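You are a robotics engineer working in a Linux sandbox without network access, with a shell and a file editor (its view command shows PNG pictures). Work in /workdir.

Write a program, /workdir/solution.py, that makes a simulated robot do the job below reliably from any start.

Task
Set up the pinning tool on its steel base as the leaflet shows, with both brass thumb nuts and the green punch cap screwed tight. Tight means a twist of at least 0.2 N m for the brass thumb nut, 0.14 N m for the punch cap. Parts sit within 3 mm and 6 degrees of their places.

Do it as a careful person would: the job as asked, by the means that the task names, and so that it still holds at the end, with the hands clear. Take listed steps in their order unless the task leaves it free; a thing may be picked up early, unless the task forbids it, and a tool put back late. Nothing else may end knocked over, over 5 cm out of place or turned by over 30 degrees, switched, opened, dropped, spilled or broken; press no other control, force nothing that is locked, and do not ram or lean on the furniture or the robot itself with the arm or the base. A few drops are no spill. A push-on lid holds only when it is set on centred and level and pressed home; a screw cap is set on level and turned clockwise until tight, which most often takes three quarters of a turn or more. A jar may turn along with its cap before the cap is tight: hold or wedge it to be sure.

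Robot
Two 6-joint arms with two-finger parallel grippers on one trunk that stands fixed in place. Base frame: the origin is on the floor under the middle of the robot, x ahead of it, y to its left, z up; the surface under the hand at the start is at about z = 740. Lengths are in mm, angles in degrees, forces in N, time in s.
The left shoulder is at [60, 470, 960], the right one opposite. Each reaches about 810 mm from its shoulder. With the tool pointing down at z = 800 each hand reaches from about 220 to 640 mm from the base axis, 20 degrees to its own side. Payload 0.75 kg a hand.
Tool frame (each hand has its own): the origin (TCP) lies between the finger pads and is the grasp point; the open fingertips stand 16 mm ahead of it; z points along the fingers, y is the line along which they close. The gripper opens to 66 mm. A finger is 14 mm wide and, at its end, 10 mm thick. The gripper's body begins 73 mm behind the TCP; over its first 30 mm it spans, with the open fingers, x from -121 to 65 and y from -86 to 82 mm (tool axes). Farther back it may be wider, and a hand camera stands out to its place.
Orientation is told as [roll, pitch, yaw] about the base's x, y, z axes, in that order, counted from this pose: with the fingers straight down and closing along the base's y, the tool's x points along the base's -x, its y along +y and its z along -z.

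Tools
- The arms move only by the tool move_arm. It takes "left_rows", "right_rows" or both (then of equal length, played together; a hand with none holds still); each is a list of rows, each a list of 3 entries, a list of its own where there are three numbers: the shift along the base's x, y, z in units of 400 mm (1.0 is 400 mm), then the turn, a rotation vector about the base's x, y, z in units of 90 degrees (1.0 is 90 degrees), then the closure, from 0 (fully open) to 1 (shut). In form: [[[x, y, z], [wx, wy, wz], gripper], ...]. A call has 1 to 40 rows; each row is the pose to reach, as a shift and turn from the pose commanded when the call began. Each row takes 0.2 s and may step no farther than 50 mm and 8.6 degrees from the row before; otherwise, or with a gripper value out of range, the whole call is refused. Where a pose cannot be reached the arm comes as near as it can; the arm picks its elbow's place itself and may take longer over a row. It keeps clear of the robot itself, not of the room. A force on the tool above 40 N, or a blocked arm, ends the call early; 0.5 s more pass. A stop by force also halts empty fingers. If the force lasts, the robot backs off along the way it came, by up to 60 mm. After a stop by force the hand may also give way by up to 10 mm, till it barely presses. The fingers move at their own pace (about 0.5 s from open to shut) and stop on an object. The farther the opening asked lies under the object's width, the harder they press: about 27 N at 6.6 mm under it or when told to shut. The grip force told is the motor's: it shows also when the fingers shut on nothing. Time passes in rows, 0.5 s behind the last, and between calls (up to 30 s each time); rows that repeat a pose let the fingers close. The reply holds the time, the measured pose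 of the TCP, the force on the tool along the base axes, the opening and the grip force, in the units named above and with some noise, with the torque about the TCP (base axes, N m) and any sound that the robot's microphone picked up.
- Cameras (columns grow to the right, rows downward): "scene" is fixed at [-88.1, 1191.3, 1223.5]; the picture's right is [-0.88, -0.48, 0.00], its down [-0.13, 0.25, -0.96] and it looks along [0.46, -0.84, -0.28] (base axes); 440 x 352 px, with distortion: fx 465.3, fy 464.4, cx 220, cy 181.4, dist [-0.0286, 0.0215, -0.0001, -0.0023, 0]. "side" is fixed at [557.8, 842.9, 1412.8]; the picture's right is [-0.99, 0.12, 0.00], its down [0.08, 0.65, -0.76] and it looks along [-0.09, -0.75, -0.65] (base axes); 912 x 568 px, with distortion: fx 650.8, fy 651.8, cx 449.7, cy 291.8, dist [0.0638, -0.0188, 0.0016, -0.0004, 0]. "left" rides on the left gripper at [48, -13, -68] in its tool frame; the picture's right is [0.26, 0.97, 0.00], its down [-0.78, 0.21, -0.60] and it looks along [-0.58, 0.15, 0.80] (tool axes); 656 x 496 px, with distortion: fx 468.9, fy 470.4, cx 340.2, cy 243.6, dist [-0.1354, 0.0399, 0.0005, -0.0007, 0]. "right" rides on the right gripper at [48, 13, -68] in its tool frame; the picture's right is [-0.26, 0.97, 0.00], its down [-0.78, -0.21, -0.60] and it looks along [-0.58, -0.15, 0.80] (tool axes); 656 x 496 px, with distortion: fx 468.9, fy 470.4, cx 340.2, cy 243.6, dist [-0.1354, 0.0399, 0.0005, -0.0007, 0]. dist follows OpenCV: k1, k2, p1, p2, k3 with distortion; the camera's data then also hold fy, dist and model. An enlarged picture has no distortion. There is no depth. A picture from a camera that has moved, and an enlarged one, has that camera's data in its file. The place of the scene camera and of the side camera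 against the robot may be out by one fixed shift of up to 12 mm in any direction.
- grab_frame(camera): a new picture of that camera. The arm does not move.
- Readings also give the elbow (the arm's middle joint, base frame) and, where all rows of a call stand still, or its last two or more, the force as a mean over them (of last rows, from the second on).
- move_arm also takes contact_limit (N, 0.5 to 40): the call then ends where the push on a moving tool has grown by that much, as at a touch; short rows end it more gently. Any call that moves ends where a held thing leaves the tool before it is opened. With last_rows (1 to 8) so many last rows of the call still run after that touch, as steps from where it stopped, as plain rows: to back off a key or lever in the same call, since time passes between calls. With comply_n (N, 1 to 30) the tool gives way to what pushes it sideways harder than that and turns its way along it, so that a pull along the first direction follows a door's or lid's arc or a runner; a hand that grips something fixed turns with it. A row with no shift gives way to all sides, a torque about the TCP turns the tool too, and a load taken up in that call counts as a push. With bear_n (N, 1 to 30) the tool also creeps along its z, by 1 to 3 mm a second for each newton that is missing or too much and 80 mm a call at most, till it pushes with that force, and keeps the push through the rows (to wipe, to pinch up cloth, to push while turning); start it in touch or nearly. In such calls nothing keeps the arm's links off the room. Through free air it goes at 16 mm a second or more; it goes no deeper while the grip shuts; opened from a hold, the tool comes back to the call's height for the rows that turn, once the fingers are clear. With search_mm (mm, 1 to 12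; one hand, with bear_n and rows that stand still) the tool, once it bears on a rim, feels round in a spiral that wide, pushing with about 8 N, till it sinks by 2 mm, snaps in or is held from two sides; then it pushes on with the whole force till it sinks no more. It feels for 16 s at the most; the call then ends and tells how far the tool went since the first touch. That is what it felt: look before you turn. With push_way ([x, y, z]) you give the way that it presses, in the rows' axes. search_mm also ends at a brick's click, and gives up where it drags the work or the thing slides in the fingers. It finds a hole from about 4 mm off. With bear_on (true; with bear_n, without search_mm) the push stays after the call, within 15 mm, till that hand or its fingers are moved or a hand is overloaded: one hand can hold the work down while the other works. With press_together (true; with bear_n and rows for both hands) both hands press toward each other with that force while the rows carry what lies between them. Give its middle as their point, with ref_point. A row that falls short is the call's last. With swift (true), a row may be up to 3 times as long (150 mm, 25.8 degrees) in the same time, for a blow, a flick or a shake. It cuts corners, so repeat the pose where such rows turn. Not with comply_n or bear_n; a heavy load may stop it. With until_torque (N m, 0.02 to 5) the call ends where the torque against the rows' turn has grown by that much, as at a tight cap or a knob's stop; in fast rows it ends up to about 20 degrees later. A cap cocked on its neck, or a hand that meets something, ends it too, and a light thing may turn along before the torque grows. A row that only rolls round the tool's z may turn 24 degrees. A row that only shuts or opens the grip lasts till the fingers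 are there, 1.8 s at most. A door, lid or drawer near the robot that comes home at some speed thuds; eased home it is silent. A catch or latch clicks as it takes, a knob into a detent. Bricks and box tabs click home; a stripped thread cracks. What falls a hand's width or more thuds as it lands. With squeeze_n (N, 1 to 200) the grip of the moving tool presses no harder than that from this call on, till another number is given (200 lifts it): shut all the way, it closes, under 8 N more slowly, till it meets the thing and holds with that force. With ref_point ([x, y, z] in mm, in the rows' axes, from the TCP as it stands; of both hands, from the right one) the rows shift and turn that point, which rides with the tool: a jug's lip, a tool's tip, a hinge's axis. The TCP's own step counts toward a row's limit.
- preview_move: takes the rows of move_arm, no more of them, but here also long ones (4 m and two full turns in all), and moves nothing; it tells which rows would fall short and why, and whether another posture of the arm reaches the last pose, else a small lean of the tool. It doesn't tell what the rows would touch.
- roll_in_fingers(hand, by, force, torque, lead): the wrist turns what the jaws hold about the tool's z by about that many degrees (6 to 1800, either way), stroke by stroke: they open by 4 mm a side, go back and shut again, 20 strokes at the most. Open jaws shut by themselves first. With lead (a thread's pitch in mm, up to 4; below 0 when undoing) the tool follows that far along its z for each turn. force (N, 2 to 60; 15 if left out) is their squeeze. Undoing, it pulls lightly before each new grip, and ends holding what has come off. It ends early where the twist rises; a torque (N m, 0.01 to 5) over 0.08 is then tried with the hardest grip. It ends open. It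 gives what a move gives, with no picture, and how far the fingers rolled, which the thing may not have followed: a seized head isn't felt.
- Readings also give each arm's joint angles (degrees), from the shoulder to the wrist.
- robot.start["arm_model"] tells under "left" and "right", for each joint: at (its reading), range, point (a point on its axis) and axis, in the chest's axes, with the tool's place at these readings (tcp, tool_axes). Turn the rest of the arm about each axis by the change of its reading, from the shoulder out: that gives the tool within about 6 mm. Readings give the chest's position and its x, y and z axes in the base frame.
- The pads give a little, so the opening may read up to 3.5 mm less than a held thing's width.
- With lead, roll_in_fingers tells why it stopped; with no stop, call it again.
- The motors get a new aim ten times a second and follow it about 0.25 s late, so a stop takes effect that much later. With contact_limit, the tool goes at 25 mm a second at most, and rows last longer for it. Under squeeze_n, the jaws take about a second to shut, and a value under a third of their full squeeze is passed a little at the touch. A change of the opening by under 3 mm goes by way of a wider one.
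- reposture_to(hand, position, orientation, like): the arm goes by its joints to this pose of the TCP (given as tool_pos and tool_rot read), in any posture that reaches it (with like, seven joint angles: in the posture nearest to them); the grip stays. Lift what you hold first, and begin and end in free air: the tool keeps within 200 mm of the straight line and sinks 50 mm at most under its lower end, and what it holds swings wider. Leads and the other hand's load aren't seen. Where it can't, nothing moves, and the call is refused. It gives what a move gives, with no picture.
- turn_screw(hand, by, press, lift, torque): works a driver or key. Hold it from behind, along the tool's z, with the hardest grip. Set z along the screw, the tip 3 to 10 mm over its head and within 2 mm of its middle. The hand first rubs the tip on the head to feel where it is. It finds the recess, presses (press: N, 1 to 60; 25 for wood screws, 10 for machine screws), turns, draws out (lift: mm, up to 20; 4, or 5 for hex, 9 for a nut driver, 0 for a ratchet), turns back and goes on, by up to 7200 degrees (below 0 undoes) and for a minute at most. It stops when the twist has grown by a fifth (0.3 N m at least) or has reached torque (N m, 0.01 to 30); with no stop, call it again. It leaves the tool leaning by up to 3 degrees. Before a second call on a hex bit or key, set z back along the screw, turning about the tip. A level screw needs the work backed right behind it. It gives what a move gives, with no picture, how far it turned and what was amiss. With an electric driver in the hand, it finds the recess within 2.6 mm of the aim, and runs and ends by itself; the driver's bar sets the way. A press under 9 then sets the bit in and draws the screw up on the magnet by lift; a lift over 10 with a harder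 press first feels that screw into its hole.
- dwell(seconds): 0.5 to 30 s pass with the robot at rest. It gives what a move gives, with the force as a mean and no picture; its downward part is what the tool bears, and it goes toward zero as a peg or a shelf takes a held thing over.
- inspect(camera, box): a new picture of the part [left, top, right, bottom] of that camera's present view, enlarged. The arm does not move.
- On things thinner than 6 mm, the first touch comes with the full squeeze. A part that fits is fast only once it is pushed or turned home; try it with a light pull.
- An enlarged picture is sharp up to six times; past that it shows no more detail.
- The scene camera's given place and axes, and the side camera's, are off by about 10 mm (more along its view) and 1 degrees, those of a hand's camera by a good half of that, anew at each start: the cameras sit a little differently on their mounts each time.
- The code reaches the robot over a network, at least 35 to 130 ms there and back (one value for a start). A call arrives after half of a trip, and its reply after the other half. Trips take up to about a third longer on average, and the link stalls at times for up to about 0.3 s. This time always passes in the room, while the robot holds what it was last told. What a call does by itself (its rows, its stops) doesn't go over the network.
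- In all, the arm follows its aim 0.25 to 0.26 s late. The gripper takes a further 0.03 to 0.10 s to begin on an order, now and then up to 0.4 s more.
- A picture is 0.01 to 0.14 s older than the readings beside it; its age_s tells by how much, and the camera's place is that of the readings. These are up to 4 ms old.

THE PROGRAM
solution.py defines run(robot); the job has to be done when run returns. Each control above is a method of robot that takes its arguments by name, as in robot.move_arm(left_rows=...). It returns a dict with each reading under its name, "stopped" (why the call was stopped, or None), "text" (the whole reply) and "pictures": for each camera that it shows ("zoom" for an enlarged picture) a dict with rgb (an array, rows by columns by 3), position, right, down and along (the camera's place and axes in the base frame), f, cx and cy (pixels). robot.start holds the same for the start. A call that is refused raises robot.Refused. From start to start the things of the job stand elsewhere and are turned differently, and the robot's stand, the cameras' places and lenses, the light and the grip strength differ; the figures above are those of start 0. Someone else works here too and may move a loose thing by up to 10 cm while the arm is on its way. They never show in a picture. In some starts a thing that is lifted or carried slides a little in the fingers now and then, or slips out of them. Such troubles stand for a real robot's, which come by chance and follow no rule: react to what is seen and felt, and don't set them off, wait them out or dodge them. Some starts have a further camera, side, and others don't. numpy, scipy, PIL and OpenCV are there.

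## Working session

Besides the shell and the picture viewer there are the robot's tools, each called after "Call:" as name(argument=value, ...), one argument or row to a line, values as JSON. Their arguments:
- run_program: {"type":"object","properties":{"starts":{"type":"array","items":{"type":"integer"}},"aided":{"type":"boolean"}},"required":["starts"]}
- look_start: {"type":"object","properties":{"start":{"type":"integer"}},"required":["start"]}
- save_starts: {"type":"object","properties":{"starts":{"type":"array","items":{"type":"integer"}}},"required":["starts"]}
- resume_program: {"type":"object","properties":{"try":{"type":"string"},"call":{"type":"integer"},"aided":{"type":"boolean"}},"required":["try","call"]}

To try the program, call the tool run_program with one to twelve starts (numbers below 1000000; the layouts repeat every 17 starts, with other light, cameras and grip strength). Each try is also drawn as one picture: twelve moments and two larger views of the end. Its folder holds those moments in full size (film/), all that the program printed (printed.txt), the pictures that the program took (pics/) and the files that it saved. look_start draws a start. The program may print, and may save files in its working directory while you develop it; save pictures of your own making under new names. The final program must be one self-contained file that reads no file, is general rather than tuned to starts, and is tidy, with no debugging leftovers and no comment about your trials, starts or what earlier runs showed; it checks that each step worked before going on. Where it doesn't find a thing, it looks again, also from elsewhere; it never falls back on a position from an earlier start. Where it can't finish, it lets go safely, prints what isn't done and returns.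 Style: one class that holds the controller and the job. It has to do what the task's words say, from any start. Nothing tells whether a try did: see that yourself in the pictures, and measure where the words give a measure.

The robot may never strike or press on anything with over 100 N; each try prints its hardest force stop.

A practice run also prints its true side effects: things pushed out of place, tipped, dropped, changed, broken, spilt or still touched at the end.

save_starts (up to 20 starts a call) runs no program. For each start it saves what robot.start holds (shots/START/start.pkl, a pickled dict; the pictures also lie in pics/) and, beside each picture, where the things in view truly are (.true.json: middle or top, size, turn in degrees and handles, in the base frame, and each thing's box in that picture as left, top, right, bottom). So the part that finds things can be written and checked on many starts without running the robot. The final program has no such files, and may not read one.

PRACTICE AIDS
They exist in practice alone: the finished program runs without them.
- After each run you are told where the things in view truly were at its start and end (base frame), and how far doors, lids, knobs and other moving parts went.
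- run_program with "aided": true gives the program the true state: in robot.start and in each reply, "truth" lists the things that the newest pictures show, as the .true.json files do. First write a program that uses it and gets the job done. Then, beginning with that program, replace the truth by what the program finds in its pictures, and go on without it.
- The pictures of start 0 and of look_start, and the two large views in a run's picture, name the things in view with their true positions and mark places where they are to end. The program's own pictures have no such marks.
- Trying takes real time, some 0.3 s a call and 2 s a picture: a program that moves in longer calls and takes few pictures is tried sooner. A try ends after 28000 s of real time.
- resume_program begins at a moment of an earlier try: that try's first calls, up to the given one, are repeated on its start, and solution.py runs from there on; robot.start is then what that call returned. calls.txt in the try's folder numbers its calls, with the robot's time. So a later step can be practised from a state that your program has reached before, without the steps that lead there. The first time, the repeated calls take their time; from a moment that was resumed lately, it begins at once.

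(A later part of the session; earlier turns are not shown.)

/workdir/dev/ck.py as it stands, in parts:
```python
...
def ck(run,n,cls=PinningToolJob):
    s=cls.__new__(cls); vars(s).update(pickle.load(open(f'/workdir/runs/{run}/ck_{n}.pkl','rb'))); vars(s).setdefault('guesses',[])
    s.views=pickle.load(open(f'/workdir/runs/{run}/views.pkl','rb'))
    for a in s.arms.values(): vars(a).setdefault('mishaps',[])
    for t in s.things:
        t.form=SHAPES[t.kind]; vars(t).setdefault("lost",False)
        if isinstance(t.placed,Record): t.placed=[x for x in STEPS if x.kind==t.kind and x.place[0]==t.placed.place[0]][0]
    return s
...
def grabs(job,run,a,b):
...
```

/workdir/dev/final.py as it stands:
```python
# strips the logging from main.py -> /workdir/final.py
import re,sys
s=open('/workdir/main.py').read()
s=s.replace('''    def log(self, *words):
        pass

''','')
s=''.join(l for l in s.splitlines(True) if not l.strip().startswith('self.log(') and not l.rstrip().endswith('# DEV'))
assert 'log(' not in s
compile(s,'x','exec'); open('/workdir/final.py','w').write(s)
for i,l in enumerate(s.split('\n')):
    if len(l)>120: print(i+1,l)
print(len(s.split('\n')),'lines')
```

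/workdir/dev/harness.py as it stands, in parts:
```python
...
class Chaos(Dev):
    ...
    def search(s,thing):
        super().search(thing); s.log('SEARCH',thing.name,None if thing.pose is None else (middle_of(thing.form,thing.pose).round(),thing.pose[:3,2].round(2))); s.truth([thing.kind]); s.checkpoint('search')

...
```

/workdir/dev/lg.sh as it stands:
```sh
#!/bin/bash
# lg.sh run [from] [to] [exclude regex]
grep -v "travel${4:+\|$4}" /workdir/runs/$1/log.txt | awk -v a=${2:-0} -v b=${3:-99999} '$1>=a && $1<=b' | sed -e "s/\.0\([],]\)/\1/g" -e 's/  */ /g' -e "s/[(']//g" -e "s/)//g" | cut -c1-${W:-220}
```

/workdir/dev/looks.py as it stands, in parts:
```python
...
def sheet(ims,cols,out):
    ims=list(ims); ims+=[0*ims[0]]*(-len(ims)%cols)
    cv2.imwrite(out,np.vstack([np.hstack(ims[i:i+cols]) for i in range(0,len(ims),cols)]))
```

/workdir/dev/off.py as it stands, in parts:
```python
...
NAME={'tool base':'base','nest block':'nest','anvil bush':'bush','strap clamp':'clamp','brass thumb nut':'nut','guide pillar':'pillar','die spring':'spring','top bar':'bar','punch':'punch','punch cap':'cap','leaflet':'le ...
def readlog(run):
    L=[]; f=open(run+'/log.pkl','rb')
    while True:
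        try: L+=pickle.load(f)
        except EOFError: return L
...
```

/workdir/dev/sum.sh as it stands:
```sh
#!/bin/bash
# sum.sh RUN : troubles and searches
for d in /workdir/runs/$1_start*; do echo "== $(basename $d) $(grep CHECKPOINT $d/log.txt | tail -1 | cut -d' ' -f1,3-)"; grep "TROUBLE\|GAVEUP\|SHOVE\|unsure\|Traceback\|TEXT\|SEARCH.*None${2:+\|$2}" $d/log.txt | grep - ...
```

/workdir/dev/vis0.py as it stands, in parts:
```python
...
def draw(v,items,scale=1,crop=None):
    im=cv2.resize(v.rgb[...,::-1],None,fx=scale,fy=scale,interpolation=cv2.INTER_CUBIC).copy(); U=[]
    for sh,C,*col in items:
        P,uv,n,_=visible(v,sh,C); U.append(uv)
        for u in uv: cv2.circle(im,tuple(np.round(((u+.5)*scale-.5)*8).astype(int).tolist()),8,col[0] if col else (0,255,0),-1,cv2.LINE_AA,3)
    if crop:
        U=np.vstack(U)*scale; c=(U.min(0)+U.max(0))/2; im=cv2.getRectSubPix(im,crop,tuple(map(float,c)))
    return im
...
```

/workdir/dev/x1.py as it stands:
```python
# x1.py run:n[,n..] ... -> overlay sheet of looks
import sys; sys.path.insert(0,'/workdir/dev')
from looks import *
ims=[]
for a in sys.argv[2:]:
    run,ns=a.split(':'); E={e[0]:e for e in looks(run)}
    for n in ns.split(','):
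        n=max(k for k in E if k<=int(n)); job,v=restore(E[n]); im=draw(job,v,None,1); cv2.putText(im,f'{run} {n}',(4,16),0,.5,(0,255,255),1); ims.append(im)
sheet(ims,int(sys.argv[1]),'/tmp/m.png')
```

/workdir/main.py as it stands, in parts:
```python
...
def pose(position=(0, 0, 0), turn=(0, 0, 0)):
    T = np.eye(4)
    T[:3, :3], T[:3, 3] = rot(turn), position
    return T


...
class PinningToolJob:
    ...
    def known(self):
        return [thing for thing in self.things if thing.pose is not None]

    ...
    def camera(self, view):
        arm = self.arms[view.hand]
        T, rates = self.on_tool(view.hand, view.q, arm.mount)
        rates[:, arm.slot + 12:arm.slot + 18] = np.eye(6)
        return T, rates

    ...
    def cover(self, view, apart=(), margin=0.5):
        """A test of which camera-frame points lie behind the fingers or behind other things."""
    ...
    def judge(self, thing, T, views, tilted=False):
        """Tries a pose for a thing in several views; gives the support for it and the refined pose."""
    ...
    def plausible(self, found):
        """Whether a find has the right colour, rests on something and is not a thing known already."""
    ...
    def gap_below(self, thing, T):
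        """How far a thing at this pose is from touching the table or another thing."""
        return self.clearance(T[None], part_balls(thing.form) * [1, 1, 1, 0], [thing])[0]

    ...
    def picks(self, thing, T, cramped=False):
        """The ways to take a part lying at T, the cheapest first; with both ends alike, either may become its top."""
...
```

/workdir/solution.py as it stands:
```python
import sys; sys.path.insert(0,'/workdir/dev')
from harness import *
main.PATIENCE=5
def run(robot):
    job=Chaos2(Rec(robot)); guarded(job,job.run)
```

```bash
cd /workdir; cp final.py solution.py; N=22 W=130 dev/sum.sh 029 "RECOVERFAIL\|CHAOS [sbul][lane][icst]" | grep -v "fake \(back\|unseen\|letdown\|stage\|recover\)"
```

```text
== 029_start70 1145 end t 3785.70 cpu 1701.79 MB 475
60 TEXT ['heard: thud']
198 CHAOS back clamp 2
250 TEXT ['heard: thud']
361 CHAOS back pillar 2
398 TROUBLE the pillar 1 is not where it was 
442 TEXT ['heard: thud']
491 TEXT ['heard: thud']
544 CHAOS letdown bar
599 TEXT ['heard: thud, thud']
720 SEARCH punch None
720 TROUBLE the punch is not found 
843 SEARCH punch None
843 TROUBLE the punch is not found 
971 SEARCH punch None
971 TROUBLE the punch is not found 
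1090 SEARCH punch None
1090 TROUBLE the punch is not found 
1090 GAVEUP the punch is not found
== 029_start71 732 end t 1407.00 cpu 295.89 MB 366
138 CHAOS unseen bush
338 CHAOS slide nut 1 8.22
384 CHAOS back pillar 1
499 CHAOS letdown spring 2
626 CHAOS letdown punch
== 029_start72 502 end t 1082.30 cpu 290.18 MB 364
136 CHAOS back bush
181 CHAOS back clamp 1
274 CHAOS unseen nut 1
291 TROUBLE the nut 1 is not where it was 
312 CHAOS unseen nut 2
382 TEXT ['heard: thud']
464 TROUBLE the fingers did not close on the pillar 2 
478 TROUBLE the fingers did not close on the pillar 2 
489 TROUBLE the fingers did not close on the pillar 2 
500 TROUBLE the fingers did not close on the pillar 2 
501 GAVEUP the fingers did not close on the pillar 2
== 029_start73 464 end t 1365.20 cpu 483.62 MB 503
155 SEARCH nest None
155 TROUBLE the nest is not found 
261 SEARCH nest None
261 TROUBLE the nest is not found 
365 SEARCH nest None
365 TROUBLE the nest is not found 
463 SEARCH nest None
463 TROUBLE the nest is not found 
463 GAVEUP the nest is not found
== 029_start74 771 end t 1262.10 cpu 247.46 MB 297
47 TEXT ['heard: thud']
94 CHAOS back bush
260 CHAOS slide nut 1 4.58
281 CHAOS slide nut 2 7.91
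354 CHAOS letdown pillar 2
409 CHAOS slide spring 1 12.81
436 TEXT ['heard: thud']
536 CHAOS back punch
727 TROUBLE the cap does not go in 
== 029_start75 949 end t 2176.10 cpu 625.71 MB 479
45 TEXT ['heard: thud']
126 SEARCH cap None
269 CHAOS slide clamp 1 1.55
297 CHAOS unseen clamp 2
394 CHAOS slide nut 2 4.24
425 CHAOS slide pillar 1 11.75
451 CHAOS letdown pillar 2
528 CHAOS letdown spring 2
663 TROUBLE the bar is out of reach 
759 SEARCH bar None
759 TROUBLE the bar is not found 
853 SEARCH bar None
853 TROUBLE the bar is not found 
947 TROUBLE the bar is not where it was 
948 GAVEUP the bar is not where it was
== 029_start76 692 end t 1307.30 cpu 298.64 MB 299
142 CHAOS back clamp 1
198 CHAOS slide clamp 2 2.87
248 CHAOS back nut 2
337 CHAOS unseen pillar 2
430 CHAOS letdown spring 1
583 CHAOS letdown punch
637 TEXT ['heard: thud']
== 029_start77 734 end t 1454.10 cpu 333.34 MB 318
46 TEXT ['heard: thud']
129 CHAOS slide clamp 2 4.67
197 unsure clamp 1 True 1.55 -3.13 4.10
256 CHAOS letdown nut 1
352 CHAOS unseen pillar 1
425 TEXT ['heard: thud']
443 CHAOS letdown spring 2
561 CHAOS back bar
617 TEXT ['heard: thud']
== 029_start78 716 end t 1332.90 cpu 300.44 MB 301
43 TROUBLE the nest is not where it was 
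71 CHAOS letdown nest
125 CHAOS unseen bush
173 CHAOS slide clamp 2 2.68
199 CHAOS slide clamp 1 2.35
273 CHAOS back nut 2
330 CHAOS unseen pillar 2
568 CHAOS back bar
== 029_start79 765 end t 1476.30 cpu 326.39 MB 294
175 CHAOS back clamp 1
224 CHAOS back clamp 2
275 TEXT ['heard: thud']
417 CHAOS slide pillar 2 8.39
438 CHAOS back pillar 1
487 TEXT ['heard: thud']
510 TEXT ['heard: thud']
676 CHAOS unseen punch
== 029_start80 998 end t 2349.40 cpu 767.30 MB 485
79 CHAOS letdown nest
131 CHAOS unseen bush
272 CHAOS back clamp 2
361 CHAOS letdown nut 1
491 SEARCH nut 1 None
491 TROUBLE the nut is not found 
583 SEARCH nut 1 None
583 TROUBLE the nut is not found 
677 SEARCH nut 1 None
677 TROUBLE the nut is not found 
677 GAVEUP the nut is not found
686 CHAOS unseen pillar 1
824 CHAOS slide spring 1 7.64
958 TEXT ['heard: thud']
== 029_start81 514 end t 1180.80 cpu 303.12 MB 311
44 CHAOS unseen nest
104 TROUBLE the bush is not where it was 
330 CHAOS unseen nut 1
434 CHAOS letdown pillar 1
487 TEXT ['heard: thud']
497 TROUBLE the pillar 2 is out of reach 
502 TROUBLE the pillar 2 is out of reach 
507 TROUBLE the pillar 2 is out of reach 
512 TROUBLE the pillar 2 is out of reach 
513 GAVEUP the pillar 2 is out of reach
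```

```bash
cd /workdir; W=250 dev/lg.sh 029_start73 20 75 "steer\|guesses" | head -50; echo; W=200 dev/lg.sh 029_start80 335 395 "steer\|align\|lower" | head -40
```

```text
35 mount 0.95
35 find rack [573.99 361.61] 0.89 0.96 6
35 find nest [563.3 28.45] 0.82 1.00 6
35 find cap [386.55 355.81] 0.95 1.00 3
35 find spring [508.15 241.19] 0.95 0.94 6
35 find clamp [329.35 145.96] 0.85 0.74 4
35 find clamp [ 473.81 -106.25] 0.85 0.53 6
35 find punch [367.89 192.84] 0.85 0.88 4
35 find nut [431.93 237.37] 0.83 0.60 5
35 find bush [481.94 356.18] 0.83 0.91 5
35 find nut [329.46 300.65] 0.83 0.75 3
35 find spring [441.36 498.47] 0.96 1.00 2
35 survey [] [array[-0.05, 0.27, -0.27, 0.6 , 0.62, -0.59], array[ 1.55, 0.72, -0.87, -3.7 , 0.19, 1.19]]
35 TRUTH [base, [427, 36, 768], -101, 0, [740, 796], nest, [565, 26, 746], -144, 0, [740, 752], bush, [483, 354, 752], 57, 0, [740, 764], clamp, [473, -106, 744], -38, 0, [740, 749], pillar, [576, 418, 788], -90, 0, [746, 831], spring, [509, 239, 760
35 CHECKPOINT survey t 58.70 cpu 33.45 MB 337
35 plan nest right 13.91 False [ 45.05 65.89 46.45 -10.65 28.98 19.87]
37 look {nest: 0.89}
40 look {nest: 0.76}
45 gripped nest 57.60 58
46 CHAOS nest 0.89
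47 stopped fake drop
47 TROUBLE the right arm was stopped: fake drop 
47 TRUTH [base, [427, 36, 768], -101, 0, [740, 796], nest, [424, 36, 766], -101, 0, [760, 772], bush, [483, 354, 752], 57, 0, [740, 764], clamp, [473, -106, 744], -38, 0, [740, 749], pillar, [576, 418, 788], -90, 0, [746, 831], spring, [509, 239, 760
47 CHECKPOINT recover t 107.30 cpu 41.90 MB 337
53 look {base: 0.86, clamp 2: 0.81, bar: 0.72}

335 look {nut 2: 0.76, spring 1: 0.66}
338 gripped nut 2 26.20 27.60
341 look {rack: 0.85, base: 0.9, clamp 1: 0.87, nut 2: 0.74, pillar 2: 0.77, punch: 0.73}
344 look {rack: 0.87, base: 0.96, nest: 0.98, clamp 1: 0.86, nut 2: 0.75, pillar 2: 0.73, punch: 0.54}
344 seat [438.46 281.79 782.08] part [-0.02 0.13 19.2 -0.03 0.05 -0.05]
348 seated nut 2 [-56.34 -22.32 48.14]
351 look {rack: 0.86, base: 0.93, clamp 1: 0.89, nut 2: 0.81, pillar 2: 0.76, punch: 0.77}
351 placed nut 2 True 0.23 7.07 0.67
351 TRUTH [base, [376, 272, 768], 169, 0, [740, 796], nut, [435, 283, 796], 166, 0, [788, 803], nut, [413, -93, 747], 116, 0, [740, 755]]
351 CHECKPOINT nut-56 t 673.10 cpu 163.06 MB 355
351 plan nut 1 left 6.08 False [-56.91 61.77 50.77 -2.59 40.97 3.24]
353 look {nut 1: 0.8, bar: 0.77}
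357 look {nut 1: 0.73, bar: 0.92}
359 gripped nut 1 26.30 27.60
361 CHAOS letdown nut 1
361 TROUBLE fake letdown 
361 TRUTH [base, [376, 272, 768], 169, 0, [740, 796], nest, [376, 275, 766], 169, 0, [760, 772], bush, [373, 258, 772], -104, 0, [760, 784], clamp, [325, 304, 776], -11, 0, [772, 781], pillar, [526, 4
361 CHECKPOINT recover t 694.50 cpu 164.57 MB 355
364 look {rack: 0.8, nut 1: 0.76, spring 2: 0.85, punch: 0.88}
365 RECOVERFAIL fake stage 
379 look {rack: 0.92, base: 0.82, nest: 0.89, bush: 0.84, clamp 1: 0.82, clamp 2: 0.89, nut 1: 0.85, nut 2: 0.89, spring 1: 0.92, bar: 0.87, cap: 0.9}
379 plan nut 1 left 0.88 False [-57.1 57.48 55.29 -0.73 68.74 43.96]
381 look {nut 1: 0.84}
384 look {nut 1: 0.77}
386 gripped nut 1 26.30 27.60
388 TEXT [heard: thud, thud, stopped in row 17 left hand: the held thing left the tool; the commanded pose is now the measured one]
388 stopped stopped in row 17 left hand: the held thing left the tool; the commanded pose is now the measured one
388 TROUBLE the left arm was stopped: stopped in row 17 left hand: the held thing left the tool; the commanded pose is now the measured one 
388 TRUTH [base, [376, 272, 768], 169, 0, [740, 796], nest, [376, 275, 766], 169, 0, [760, 772], bush, [373, 258, 772], -104, 0, [760, 784], clamp, [325, 304, 776], -11, 0, [772, 781], pillar, [526, 4
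388 CHECKPOINT recover t 740.70 cpu 168.30 MB 355
393 look {rack: 0.92, base: 0.81, nest: 0.91, bush: 0.8, clamp 1: 0.8, clamp 2: 0.88, nut 2: 0.89, spring 1: 0.9, bar: 0.87, cap: 0.9}
```

```bash
cd /workdir; cat dev/ck.py; cat dev/off.py | head -60; ls runs/029_start73/*.pkl runs/029_start72/*.pkl runs/029_start81/*.pkl runs/029_start75/*.pkl | tr '\n' ' '
```

```text
from off import *
import os
def ck(run,n,cls=PinningToolJob):
    s=cls.__new__(cls); vars(s).update(pickle.load(open(f'/workdir/runs/{run}/ck_{n}.pkl','rb'))); vars(s).setdefault('guesses',[])
    s.views=pickle.load(open(f'/workdir/runs/{run}/views.pkl','rb'))
    for a in s.arms.values(): vars(a).setdefault('mishaps',[])
    for t in s.things:
        t.form=SHAPES[t.kind]; vars(t).setdefault("lost",False)
        if isinstance(t.placed,Record): t.placed=[x for x in STEPS if x.kind==t.kind and x.place[0]==t.placed.place[0]][0]
    return s
def desc(job,t,p):
    if not p or not np.isfinite(getattr(p,'total',0)): return 'X'
    return f"{p.hand[0]}{np.degrees(np.arccos(-(t.pose@p.grip)[2,2])):.0f}:{p.cost:.0f}/{getattr(p,'total',0):.0f}{'' if getattr(p,'stage',None) is None else '>'+str(p.stage[:2,3].astype(int))}"
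def grabs(job,run,a,b):
    L=readlog(f'/workdir/runs/{run}'); fs=sorted((f for f in glob.glob(f'/workdir/runs/{run}/pics/*.png') if '/000_' not in f),key=lambda f:int(os.path.basename(f).split('_')[0]))
    k=len(fs)-sum(d['name']=='grab_frame' for d in L); V=[]
    for d in L[1:]:
        for h in HANDS:
            if h+'_width' in d and d['n']<=b: job.arms[h].width=d[h+'_width']
        if d['name']=='grab_frame':
            if a<=d['n']<=b:
                for c,p in d['pics'].items():
                    rgb=cv2.imread(fs[k])[...,::-1].copy(); v=job.make_view(c,dict(p,rgb=rgb)); v.rgb=rgb; v.n=d['n']; V.append(v)
            k+=1
    return V
class Loud(PinningToolJob):
    def log(s,*w): print('  ',*[f'{x:.2f}' if isinstance(x,float) else x for x in w])
def desc(job,t,p):
    if not p or not np.isfinite(getattr(p,'total',0)): return 'X'
    return f"{p.hand[0]}{np.degrees(np.arccos(-(t.pose@p.flip@p.grip)[2,2])):.0f}{'' if p.axis is None else 'e'}:{p.cost:.0f}/{getattr(p,'total',0):.0f}{'' if getattr(p,'stage',None) is None else '>'+str(p.stage[:2,3].astype(int))+'t%d'%round(np.degrees(np.arccos(np.clip(p.stage[2,2],-1,1))))}"
import sys,glob,pickle,json,time; sys.path[:0]=['/workdir','/workdir/dev']
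from main import *
import main
from vis0 import grid
np.set_printoptions(precision=2,suppress=True,linewidth=200)
NAME={'tool base':'base','nest block':'nest','anvil bush':'bush','strap clamp':'clamp','brass thumb nut':'nut','guide pillar':'pillar','die spring':'spring','top bar':'bar','punch':'punch','punch cap':'cap','leaflet':'leaflet'}
def readlog(run):
    L=[]; f=open(run+'/log.pkl','rb')
    while True:
        try: L+=pickle.load(f)
        except EOFError: return L
def load(run,cls=PinningToolJob):
    L=readlog(run); fs=sorted(f for f in glob.glob(run+'/pics/*.png') if '/000_' not in f)
    job=cls(Record(start={**L[0],'pictures':L[0]['pics']})); V=[]; k=0; truth={}
    for d in L:
        for t in d.get('truth',[]):
            if t['name'] in NAME: truth[(NAME[t['name']],tuple(t['centre']))]=t
        if d is L[0]: continue
        for h in HANDS:
            if h+'_width' in d: job.arms[h].width=d[h+'_width']
        for c,p in d['pics'].items():
            rgb=cv2.imread(fs[k])[...,::-1].copy(); v=job.make_view(c,dict(p,rgb=rgb)); v.rgb=rgb; v.file=fs[k]; V.append(v); k+=1
    return job,V,[(k[0],t) for k,t in truth.items()]
def true_pose(kind,t):
    c=t['centre']
    if kind=='punch': return pose([c[0],c[1],740])@spin(Z,t['yaw']-90)@RESTS['punch'][0]
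    return pose([c[0],c[1],t['foot_top_z'][0]])@spin(Z,t['yaw'])
def draw(job,v,items=None,scale=1,gamma=.8):
    im=cv2.resize((255*(v.rgb[...,::-1]/255.)**gamma).astype(np.uint8),None,fx=scale,fy=scale,interpolation=cv2.INTER_CUBIC if scale>1 else cv2.INTER_AREA); cam=job.camera(v)[0]
    if items is None: items=[(t.form,(inv(job.arms[v.hand].mount) if t.holder else inv(cam))@t.pose,job.cover(v,[t]),(255,0,255)) for t in job.known() if t.holder in(None,v.hand)]
    for form,C,cov,col in items:
        for u in trace(v,form,C,cov).pixels: cv2.circle(im,tuple(np.round(((u+.5)*scale-.5)*8).astype(int).tolist()),5,col,-1,cv2.LINE_AA,3)
    return im
runs/029_start72/ck_100.pkl runs/029_start72/ck_127.pkl runs/029_start72/ck_136.pkl runs/029_start72/ck_172.pkl runs/029_start72/ck_181.pkl runs/029_start72/ck_217.pkl runs/029_start72/ck_230.pkl runs/029_start72/ck_241.pkl runs/029_start72/ck_264.pkl runs/029_start72/ck_274.pkl runs/029_start72/ck_291.pkl runs/029_start72/ck_304.pkl runs/029_start72/ck_312.pkl runs/029_start72/ck_349.pkl runs/029_start72/ck_370.pkl runs/029_start72/ck_382.pkl runs/029_start72/ck_392.pkl runs/029_start72/ck_415.pkl runs/029_start72/ck_423.pkl runs/029_start72/ck_452.pkl runs/029_start72/ck_464.pkl runs/029_start72/ck_478.pkl runs/029_start72/ck_489.pkl runs/029_start72/ck_500.pkl runs/029_start72/ck_502.pkl runs/029_start72/ck_69.pkl runs/029_start72/ck_80.pkl runs/029_start72/log.pkl runs/029_start72/views.pkl runs/029_start73/ck_155.pkl runs/029_start73/ck_261.pkl runs/029_start73/ck_35.pkl runs/029_start73/ck_365.pkl runs/029_start73/ck_463.pkl runs/029_start73/ck_464.pkl runs/029_start73/ck_47.pkl runs/029_start73/log.pkl runs/029_start73/views.pkl runs/029_start75/ck_126.pkl runs/029_start75/ck_135.pkl runs/029_start75/ck_146.pkl runs/029_start75/ck_204.pkl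 runs/029_start75/ck_212.pkl runs/029_start75/ck_223.pkl runs/029_start75/ck_257.pkl runs/029_start75/ck_283.pkl runs/029_start75/ck_297.pkl runs/029_start75/ck_339.pkl runs/029_start75/ck_348.pkl runs/029_start75/ck_35.pkl runs/029_start75/ck_359.pkl runs/029_start75/ck_381.pkl runs/029_start75/ck_412.pkl runs/029_start75/ck_438.pkl runs/029_start75/ck_45.pkl runs/029_start75/ck_451.pkl runs/029_start75/ck_473.pkl runs/029_start75/ck_499.pkl runs/029_start75/ck_508.pkl runs/029_start75/ck_520.pkl runs/029_start75/ck_528.pkl runs/029_start75/ck_548.pkl runs/029_start75/ck_579.pkl runs/029_start75/ck_590.pkl runs/029_start75/ck_604.pkl runs/029_start75/ck_635.pkl runs/029_start75/ck_652.pkl runs/029_start75/ck_663.pkl runs/029_start75/ck_759.pkl runs/029_start75/ck_853.pkl runs/029_start75/ck_945.pkl runs/029_start75/ck_947.pkl runs/029_start75/ck_949.pkl runs/029_start75/log.pkl runs/029_start75/views.pkl runs/029_start81/ck_102.pkl runs/029_start81/ck_104.pkl runs/029_start81/ck_121.pkl runs/029_start81/ck_138.pkl runs/029_start81/ck_154.pkl runs/029_start81/ck_197.pkl runs/029_start81/ck_209.pkl runs/029_start81/ck_220.pkl runs/029_start81/ck_245.pkl runs/029_start81/ck_253.pkl runs/029_start81/ck_275.pkl runs/029_start81/ck_300.pkl runs/029_start81/ck_308.pkl runs/029_start81/ck_321.pkl runs/029_start81/ck_330.pkl runs/029_start81/ck_35.pkl runs/029_start81/ck_355.pkl runs/029_start81/ck_371.pkl runs/029_start81/ck_395.pkl runs/029_start81/ck_421.pkl runs/029_start81/ck_434.pkl runs/029_start81/ck_44.pkl runs/029_start81/ck_454.pkl runs/029_start81/ck_476.pkl runs/029_start81/ck_487.pkl runs/029_start81/ck_497.pkl runs/029_start81/ck_502.pkl runs/029_start81/ck_507.pkl runs/029_start81/ck_512.pkl runs/029_start81/ck_514.pkl runs/029_start81/ck_66.pkl runs/029_start81/ck_79.pkl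 runs/029_start81/log.pkl runs/029_start81/views.pkl 
```

```bash
cd /workdir/dev; cat > slips.py <<'E'
from off import *
import os,re
tot=0
for run in sorted(glob.glob('/workdir/runs/0[12]*_start*')):
    if not os.path.exists(run+'/log.pkl'): continue
    try: L=readlog(run)
    except Exception as e: continue
    tot+=1
    log=open(run+'/log.txt').read()
    for i,d in enumerate(L):
        st=d.get('stopped') or ''
        c=d.get('ctl') or {}
        if 'held thing left' in st and c.get('held') and all(r[2]>.99 for r in d['kw'][c['hand']+'_rows']):
            h=c['hand']; kind=c['held'].split()[0]
            p=np.array(d[h+'_tool_pos']); p0=np.array(L[i-1][h+'_tool_pos']) if h+'_tool_pos' in L[i-1] else p
            tr=[t for e in L[i:i+3] for t in e.get('truth',[]) if NAME.get(t['name'])==kind]
            print(os.path.basename(run),d['n'],c['held'],re.search(r'row \d+',st).group(),'of',len(d['kw'][h+'_rows']),'from',p0.round(),'at',p.round(),{(tuple(t['centre']),t['tilt']) for t in tr})
print(tot)
E
python3 slips.py
```

```text
020_start1 105 bush row 7 of 25 from [618. 347. 793.] at [622. 346. 888.] {((614.0, 327.0, 752.0), 62), ((613.0, 322.0, 748.0), 90)}
020_start7 200 bush row 10 of 16 from [422. 186. 795.] at [465. 149. 858.] {((423.0, 180.0, 752.0), 0)}
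021_start11 65 nest row 12 of 18 from [305. -80. 777.] at [360.  10. 844.] {((319.0, -65.0, 751.0), 6)}
021_start13 601 punch row 19 of 33 from [374. 273. 783.] at [331. 275. 866.] {((290.0, 269.0, 746.0), 82)}
021_start14 78 nest row 9 of 30 from [546. -16. 781.] at [547. -15. 899.] {((551.0, 2.0, 746.0), 0)}
021_start14 504 pillar 1 row 14 of 18 from [570. 142. 843.] at [494. -49. 874.] {((465.0, 22.0, 787.0), 0), ((550.0, 50.0, 782.0), 0)}
021_start8 397 pillar 1 row 7 of 19 from [525. 250. 840.] at [487. 266. 850.] {((526.0, 252.0, 788.0), 0), ((526.0, 252.0, 789.0), 0), ((526.0, 368.0, 788.0), 0)}
022_start0 366 nest row 8 of 15 from [468. 100. 828.] at [473.  24. 848.] {((475.0, 97.0, 773.0), 13)}
022_start11 205 clamp 2 row 8 of 22 from [438.  -2. 777.] at [406. -28. 838.] {((431.0, -17.0, 744.0), 0), ((352.0, 187.0, 776.0), 0)}
022_start11 412 pillar 2 row 21 of 29 from [452. -24. 792.] at [423.  19. 853.] {((393.0, 207.0, 787.0), 0), ((396.0, -18.0, 746.0), 90)}
024_start0 240 clamp 2 row 3 of 18 from [ 552. -104.  780.] at [ 548. -107.  791.] {((549.0, -105.0, 744.0), 0), ((454.0, 156.0, 776.0), 0)}
025_start19 159 clamp 1 row 10 of 21 from [ 374. -320.  780.] at [ 360. -301.  840.] {((348.0, -335.0, 744.0), 0), ((404.0, 57.0, 776.0), 0)}
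025_start20 184 clamp 1 row 10 of 20 from [434. -78. 779.] at [400. -66. 838.] {((469.0, 102.0, 776.0), 0), ((402.0, -102.0, 744.0), 0)}
025_start21 160 clamp 2 row 3 of 25 from [ 607. -182.  779.] at [ 605. -184.  797.] {((420.0, 22.0, 776.0), 0), ((608.0, -182.0, 744.0), 0)}
025_start31 88 bush row 10 of 15 from [487.  95. 793.] at [481.  42. 856.] {((493.0, 101.0, 754.0), 34), ((503.0, 106.0, 748.0), 90)}
027_start37 546 bar row 18 of 24 from [ 464. -190.  774.] at [ 352. -114.  787.] {((387.0, -163.0, 752.0), 0)}
027_start44 309 nut 1 row 9 of 19 from [538. 104. 779.] at [478. 118. 840.] {((521.0, 129.0, 747.0), 0), ((354.0, 156.0, 788.0), 0)}
029_start75 590 spring 1 row 1 of 35 from [506. 224. 787.] at [506. 224. 790.] {((536.0, 150.0, 780.0), 0), ((503.0, 211.0, 750.0), 90)}
029_start75 652 bar row 27 of 30 from [ 547. -143.  790.] at [525.  76. 939.] {((576.0, 85.0, 781.0), 109)}
029_start79 350 nut 2 row 9 of 16 from [452.  -9. 783.] at [414.  37. 843.] {((405.0, -13.0, 747.0), 180), ((352.0, 186.0, 796.0), 0)}
029_start80 232 clamp 2 row 1 of 18 from [ 406. -175.  783.] at [ 407. -175.  787.] {((435.0, 284.0, 776.0), 0), ((404.0, -175.0, 744.0), 0)}
029_start80 388 nut 1 row 17 of 23 from [360.   4. 780.] at [331. 251. 847.] {((-715.0, -657.0, 14.0), 90), ((-266.0, -481.0, 14.0), 90), ((138.0, -219.0, 39.0), 84), ((435.0, 283.0, 796.0), 0)}
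029_start81 66 nest row 8 of 8 from [302. -89. 759.] at [302. -88. 785.] {((298.0, -81.0, 746.0), 0)}
029_start81 355 nut 1 row 1 of 23 from [298.   0. 785.] at [298.  -1. 790.] {((288.0, 60.0, 747.0), 0), ((297.0, -1.0, 747.0), 0)}
73
```

```bash
cd /workdir; W=230 dev/lg.sh 029_start72 421 480 "steer\|guesses\|CHECKP" | cut -c1-260 | head -50; echo; W=260 dev/lg.sh 029_start81 485 503 "steer\|CHECKP\|TRUTH"; grep "^497 TRUTH" runs/029_start81/log.txt | tail -1
```

```text
421 gripped pillar 2 11.00 12
422 CHAOS pillar 2 0.20
423 stopped fake drop
423 TROUBLE the left arm was stopped: fake drop 
423 TRUTH [base, [361, 10, 768], 170, 0, [740, 796], nest, [362, 13, 766], 170, 0, [760, 772], bush, [359, -4, 772], -178, 0, [760, 784], clamp, [309, 41, 776], -10, 0, [772, 781], pillar, [424, -24, 787], -146, 0, [745, 830], spr
434 confirm pillar 2 [453.7 284.06 781.66] 2 []
441 confirm pillar 2 [357.42 89.25 768.76] 2 [342.0, 52.0, 794.0, 0.0, True, 0.58, 0.57, 2, 336.0, 53.0, 794.0, 0.1, True, 0.58, 0.6, 2, 342.0, 52.0, 794.0, -0.0, True, 0.58, 0.58, 2]
444 confirm pillar 2 [357.42 89.25 768.76] 3 [383.0, 56.0, 774.0, 0.1, True, 0.47, 0.7, 3]
452 confirm pillar 2 [372.05 69.04 757.82] 2 [363.0, 46.0, 778.0, -0.0, True, 0.61, 0.53, 2, 367.0, 54.0, 758.0, -0.1, True, 0.57, 1.0, 1, 368.0, 45.0, 777.0, 0.1, True, 0.56, 0.53, 2]
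452 SEARCH pillar 2 array[363., 46., 778.], array[ 0.98, -0.18, -0. ]
452 TRUTH [pillar, [424, -24, 787], -146, 0, [745, 830], pillar, [453, 286, 782], -90, 0, [740, 825]]
452 plan pillar 2 left 16.54 True [-53.88 46.97 69.6 -4.49 69.59 -42.13]
454 look {base: 0.97, nest: 0.8, bush: 0.84, nut 1: 0.81, nut 2: 0.71, pillar 2: 0.83, bar: 0.79, punch: 0.52}
456 doubt pillar 2 0.61 0.76 [ -4.91 0.08 -16.52 -0.06 -0.58 0. ]
456 look {base: 0.95, nest: 0.84, clamp 1: 0.75, nut 1: 0.71, nut 2: 0.74, pillar 2: 0.76, bar: 0.73}
462 gripped pillar 2 0.00 12
464 TROUBLE the fingers did not close on the pillar 2 
464 TRUTH [base, [361, 10, 768], 170, 0, [740, 796], nest, [362, 13, 766], 170, 0, [760, 772], bush, [359, -4, 772], -179, 0, [760, 784], clamp, [310, 41, 776], -10, 0, [772, 781], pillar, [424, -24, 787], -146, 0, [745, 830], spr
465 plan pillar 2 left 23.21 True [-51.01 54.53 56.55 -9.02 81.62 141.2 ]
468 doubt pillar 2 0.42 0.81 [ 5.29 3.34 17.69 -0.04 3.02 -0. ]
468 look {base: 0.9, nest: 0.76, bush: 0.75, clamp 2: 0.7, nut 1: 0.67, pillar 2: 0.81}
472 doubt pillar 2 0.35 0.73 [ 0.03 1.57 -0.38 0.25 -1.11 0. ]
472 look {base: 0.92, nest: 0.79, bush: 0.83, clamp 2: 0.73, nut 1: 0.69, pillar 2: 0.73}
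476 gripped pillar 2 0.10 12
478 TROUBLE the fingers did not close on the pillar 2 
478 TRUTH [base, [361, 10, 768], 170, 0, [740, 796], nest, [362, 13, 766], 170, 0, [760, 772], bush, [359, -4, 772], -179, 0, [760, 784], clamp, [309, 42, 776], -6, 0, [772, 781], pillar, [424, -24, 787], -146, 0, [745, 830], spri
479 plan pillar 2 left 16.44 True [-56.77 41.09 80.9 12.8 50.33 126.01]

485 gripped pillar 2 11.10 12
486 CHAOS pillar 2 0.26
487 TEXT [heard: thud]
487 stopped fake drop
487 TROUBLE the left arm was stopped: fake drop 
493 guesses [501.0, 166.0, 745.0, -0.0, 0.7, 2, 501.0, 164.0, 745.0, 0.0, 0.68, 2, 491.0, 166.0, 745.0, -0.1, 0.63, 2, 457.0, 83.0, 749.0, 0.0, 0.57, 2]
497 confirm pillar 2 [500.92 165.62 744.57] 2 [490.0, 166.0, 745.0, -0.0, False, 0.87, 0.86, 2, 490.0, 166.0, 745.0, 0.0, False, 0.85, 0.86, 2, 490.0, 166.0, 745.0, -0.0, True, 0.84, 0.85, 2]
497 SEARCH pillar 2 array[490., 166., 745.], array[ 0.01, -1. , -0. ]
497 TROUBLE the pillar 2 is out of reach 
502 confirm pillar 2 [489.73 165.64 744.63] 2 [489.0, 165.0, 745.0, 0.0, False, 0.84, 0.87, 2, 489.0, 165.0, 745.0, -0.0, False, 0.84, 0.87, 2, 490.0, 165.0, 744.0, 0.0, True, 0.84, 0.87, 2]
502 SEARCH pillar 2 array[489., 165., 745.], array[-0.01, 1. , 0. ]
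502 TROUBLE the pillar 2 is out of reach 
497 TRUTH [('base', [406.0, 29.0, 768.0], -94.0, 0, [740.0, 796.0]), ('nest', [403.0, 29.0, 766.0], -94.0, 0, [760.0, 772.0]), ('bush', [419.0, 28.0, 772.0], -128.0, 180, [760.0, 784.0]), ('clamp', [381.0, -25.0, 776.0], -94.0, 0, [772.0, 781.0]), ('pillar', [432.0, 96.0, 787.0], 146.0, 0, [745.0, 830.0]), ('spring', [462.0, 174.0, 760.0], -9.0, 0, [740.0, 780.0]), ('clamp', [387.0, 87.0, 776.0], 87.0, 0, [772.0, 781.0]), ('pillar', [485.0, 166.0, 746.0], -179.0, 90, [738.0, 754.0]), ('spring', [554.0, 37.0, 760.0], 89.0, 0, [740.0, 780.0]), ('bar', [504.0, -184.0, 752.0], 101.0, 0, [740.0, 764.0]), ('punch', [374.0, 259.0, 746.0], -170.0, 82, [735.0, 756.0]), ('nut', [380.0, -25.0, 796.0], 89.0, 0, [788.0, 803.0]), ('nut', [388.0, 87.0, 796.0], -138.0, 0, [788.0, 803.0]), ('cap', [454.0, 260.0, 757.0], -33.0, 0, [740.0, 775.0]), ('leaflet', [680.0, 48.0, 873.0], -89.0, 0, [740.0, 1005.0])]
```

```bash
cd /workdir/dev; python3 x1.py 3 029_start72:454,457,466,470 029_start81:497 029_start75:663 && echo ok
```

```text
ok
```

View /tmp/m.png

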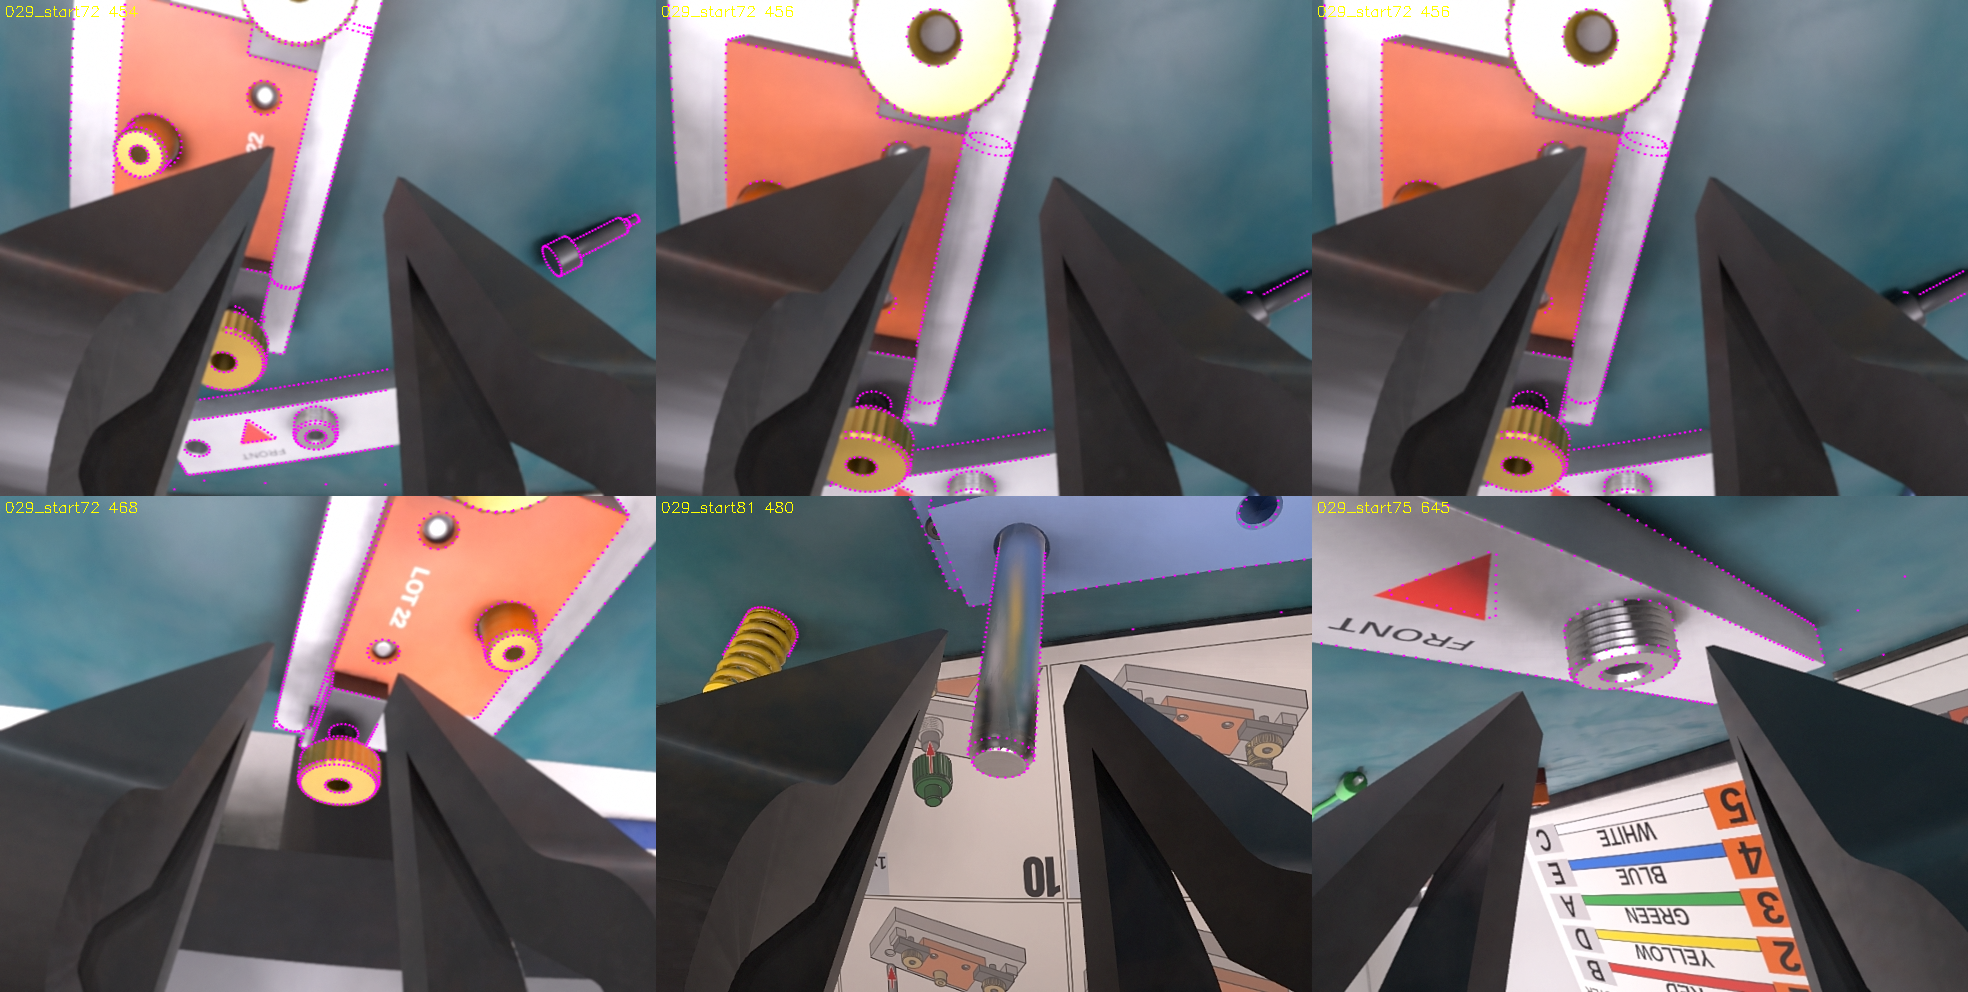

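```bash
cd /workdir/dev; cat > s72.py <<'E'
from ck import *
from looks import sheet
job=ck('029_start72',452,Loud); t=job.of('pillar')[1]; t.pose=None
V=grabs(job,'029_start72',424,452); print([v.n for v in V])
T=pose([453,286,740.])
ims=[]
for v in V:
    if v.n in(432,434): 
        C=inv(job.camera(v)[0])@T; ims.append(draw(job,v,[(t.form,C,job.cover(v,[t]),(255,0,255))],1))
views=[v for v in V if v.n in(432,434)]
for tilted in(True,False):
    f=job.judge(t,T,views,tilted); print(f.score,f.colour,f.views,f.share,f.pose[:3,3],job.gap_below(t,f.pose),job.plausible(f))
sheet(ims,2,'/tmp/m.png')
E
python3 s72.py; cat > s81.py <<'E'
from ck import *
job=ck('029_start81',497,Loud); t=[t for t in job.of('pillar') if not t.placed][0]
print(t.pose, len(job.picks(t,t.pose)),len(job.picks(t,t.pose,True)))
for o in job.known():
    print(o.name,o.pose[:3,3].round(),o.placed is not None)
    if not o.placed and o is not t:
        T,o.pose=o.pose,None; print('   without',len(job.picks(t,t.pose)),len(job.picks(t,t.pose,True))); o.pose=T
        if o.kind in GRIPS: print('   own',len(job.picks(o,T)),len(job.picks(o,T,True)))
E
python3 s81.py
```

```text
[428, 430, 432, 434, 437, 439, 441, 444, 447, 450, 452]
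0.7132824662998154 0.23555825046987863 2 1.0 [454.16 283.49 740.39] 0.9106654720724237 False
0.6970896246533576 0.2370638330250428 2 1.0 [454.13 283.6  740.04] 0.5543635576907491 False
[[ -0.     1.     0.01 489.29]
 [  0.     0.01  -1.   208.14]
 [ -1.     0.    -0.   744.69]
 [  0.     0.     0.     1.  ]] 0 0
leaflet [588.  48. 739.] False
   without 0 0
rack [530. 210. 738.] False
   without 27 57
base [410.  29. 739.] False
   without 0 0
nest [407.  29. 758.] True
bush [424.  28. 759.] True
clamp 1 [385. -25. 770.] True
clamp 2 [391.  87. 771.] True
nut 1 [392.  87. 787.] True
nut 2 [384. -25. 787.] True
pillar 1 [436.  96. 743.] True
pillar 2 [489. 208. 745.] False
spring 1 [466. 174. 739.] False
   without 0 0
   own 50 75
spring 2 [558.  37. 738.] False
   without 0 0
   own 47 70
bar [ 508. -185.  739.] False
   without 0 0
   own 378 463
punch [382. 238. 741.] False
   without 0 0
   own 47 174
cap [458. 260. 739.] False
   without 0 0
   own 25 50
```

View /tmp/m.png

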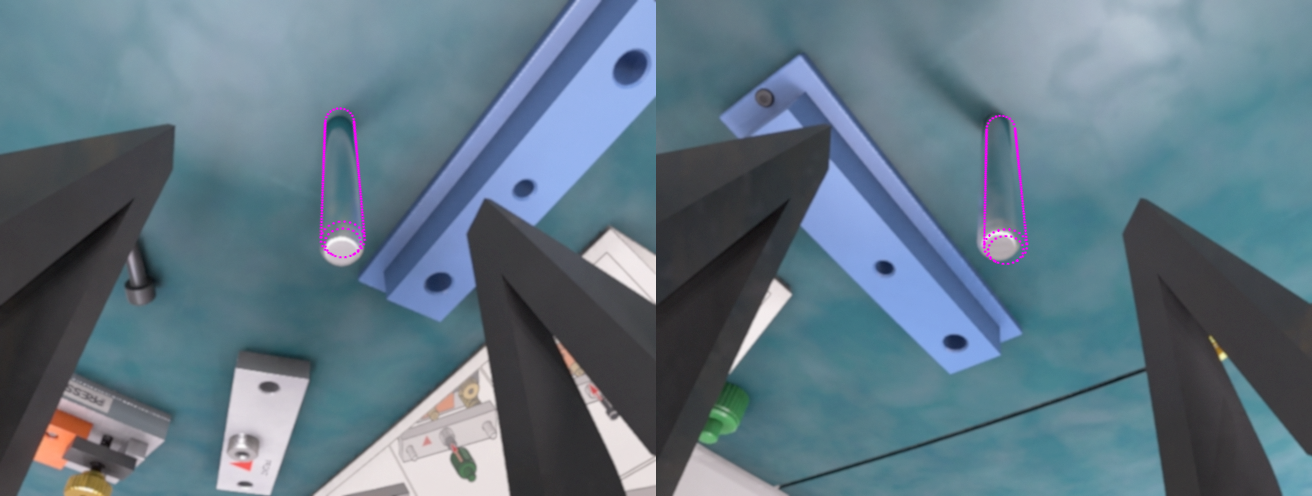

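```bash
cd /workdir; sed -n 148,217p src/c_pictures.py
```

```text
def edge_pixels(view):
    """The crests of the picture's edges, and a neighbour along the edge for each."""
    xx, xy, yy = cv2.split(view.field)
    strength = np.sqrt(np.hypot(xx - yy, 2 * xy))
    rows, columns = np.nonzero(strength[2:-2, 2:-2] > 0.028)
    rows, columns = rows + 2, columns + 2
    angle = 0.5 * np.arctan2(2 * xy[rows, columns], (xx - yy)[rows, columns])
    du, dv = np.round(np.cos(angle)).astype(int), np.round(np.sin(angle)).astype(int)
    crest = strength[rows, columns] > np.maximum(strength[rows + dv, columns + du], strength[rows - dv, columns - du])
    pixels = np.c_[columns, rows][crest].astype(float)
    return pixels, pixels + np.c_[-np.sin(angle), np.cos(angle)][crest]


HUES = {"orange": (-15, 27), "yellow": (27, 75), "green": (75, 165), "mat": (165, 208), "blue": (208, 255)}


def colour_masks(rgb):
    hue, saturation, value = cv2.split(cv2.cvtColor(cv2.blur(rgb, (2, 2)).astype(np.float32), cv2.COLOR_RGB2HSV))
    hue = (hue + 15) % 360 - 15
    vivid = (saturation > 0.24) & (saturation * value > 11)
    masks = {name: vivid & (hue >= low) & (hue < high) for name, (low, high) in HUES.items()}
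    masks["grey"], masks["brass"] = ~vivid, vivid & (hue > 15) & (hue < 140)
    patches = cv2.morphologyEx(np.uint8(~masks["mat"]), cv2.MORPH_OPEN, np.ones((5, 5)))
    _, labels, boxes, _ = cv2.connectedComponentsWithStats(patches)
    masks["island"] = (boxes[:, 2:4].max(1) < 140)[labels]
    masks["coils"] = cv2.morphologyEx(np.float32(masks["yellow"]), cv2.MORPH_CLOSE, np.ones((7, 7)))
    return masks


def vote(form, rest, edges, count):
    """The likeliest table poses of a shape with their tallies, by letting edges vote for place and turn."""
    if len(edges.foot) < 10:
        return []
    points, stretches = outline(form, apply(inv(rest), np.array([[1.0, 2, 3000]]))[0])
    points, stretches = apply(rest, points), stretches @ rest[:3, :3].T
    rise = stretches[:, 2] / (norm(stretches[:, :2]) + 1e-9)
    gentle = np.flatnonzero(np.abs(rise) < 0.75)
    points, stretches, rise = (array[gentle[::len(gentle) // 70 + 1]] for array in (points, stretches, rise))
    cell = np.clip(form.radius / 18, 2.5, 5)
    turns = 1 if form.round and abs(rest[2, 2]) > 0.9 else int(np.clip(form.radius * 1.5, 36, 72))
    # Each edge spans a plane with the camera; two turns of the shape lay a given stretch into that plane.
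    swing = np.arccos(np.clip(-edges.steep[:, None] * rise, -1, 1))
    angles = edges.angle[:, None] - np.arctan2(stretches[:, 1], stretches[:, 0]) + np.array([swing, -swing])
    arm = (points[:, 0] + 1j * points[:, 1]) * np.exp(1j * angles)
    centres = edges.foot[:, None] + edges.slope[:, None] * points[:, 2:] - np.stack([arm.real, arm.imag], -1)
    low = edges.foot.min(0) - 30
    size = ((edges.foot.max(0) + 30 - low) / cell).astype(int) + 1
    outward = (points[:, :2] - points[:, :2].mean(0)) / np.ptp(points[:, :2], axis=0)
    sides = np.round(np.arctan2(outward[:, 1], outward[:, 0]) * 2 / np.pi) % 4
    index = np.clip(np.round((centres - low) / cell).astype(int), 0, size - 1)
    flat = (np.round(angles / (2 * np.pi) * turns).astype(int) % turns * size[0] + index[..., 0]) * size[1]
    flat, tally = flat + index[..., 1], np.zeros((turns, *size), np.float32)
    # The four sides of the shape are counted apart, so that one long line cannot outvote a whole outline.
    for side in (sides == number for number in np.unique(sides)):
        votes = np.zeros((turns, *size), np.float32)
        np.add.at(votes.ravel(), flat[..., side].ravel(), np.float32(1 / side.sum()))
        for layer in votes:
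            cv2.GaussianBlur(layer, (3, 3), 0, layer)
        for k in range(turns):
            tally[k] += np.sqrt(np.sqrt(2 * votes[k] + votes[k - 1] + votes[(k + 1) % turns]))
    found = []
    for _ in range(count):
        k, i, j = np.unravel_index(tally.argmax(), tally.shape)
        found.append((tally.max(), pose([*(low + cell * np.array([i, j])), 0]) @ spin(Z, 360 * k / turns) @ rest))
        near = round(max(8, form.radius / 4) / cell)
        tally[np.arange(k - 3, k + 4) % turns, max(i - near, 0):i + near + 1, max(j - near, 0):j + near + 1] = 0
    return found
```

```bash
cd /workdir/dev; W=300 ./lg.sh 029_start75 640 680 "steer\|CHECKP\|TRUTH" | head -30; grep travel ../runs/029_start75/log.txt | awk '$1>=640 && $1<=655'; cat > s75.py <<'E'
from ck import *
from looks import sheet
job=ck('029_start75',663,Loud)
V=grabs(job,'029_start75',653,668); print([v.n for v in V])
sheet([draw(job,v,None,1) for v in V[:6]],3,'/tmp/m.png')
E
python3 s75.py
```

```text
645 look {bar: 0.73}
650 gripped bar 21.00 20
652 TEXT [stopped in row 27 right hand: the held thing left the tool; the commanded pose is now the measured one]
652 stopped stopped in row 27 right hand: the held thing left the tool; the commanded pose is now the measured one
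652 TROUBLE the right arm was stopped: stopped in row 27 right hand: the held thing left the tool; the commanded pose is now the measured one 
656 doubted rack 0.25 0.59 635.84
659 guesses [491.0, 79.0, 760.0, 1.0, 0.59, 2, 488.0, 79.0, 765.0, 1.0, 0.53, 2]
661 doubted spring 2 0.14 0.64 286.23
663 confirm bar [490.53 79.43 759.91] 2 [492.0, 78.0, 757.0, 1.0, True, 0.68, 0.65, 2]
663 SEARCH bar array[492., 78., 757.], array[-0.04, -0.01, 1. ]
663 TROUBLE the bar is out of reach 
666 doubted spring 2 0.15 0.64 285.92
668 confirm bar [492.24 77.97 757.08] 2 []
670 doubted spring 2 0.18 0.64 239.87
673 doubted spring 2 0.25 0.67 192.38
673 guesses []
676 guesses []
678 guesses []
680 doubted spring 2 0.30 0.63 157.53
680 guesses []
651 travel right [528.19  78.15 883.35] 50 0 0.80
654 travel right [463.54 -42.42 867.46] 0 0 13.01
[656, 659, 661, 663, 666, 668]
```

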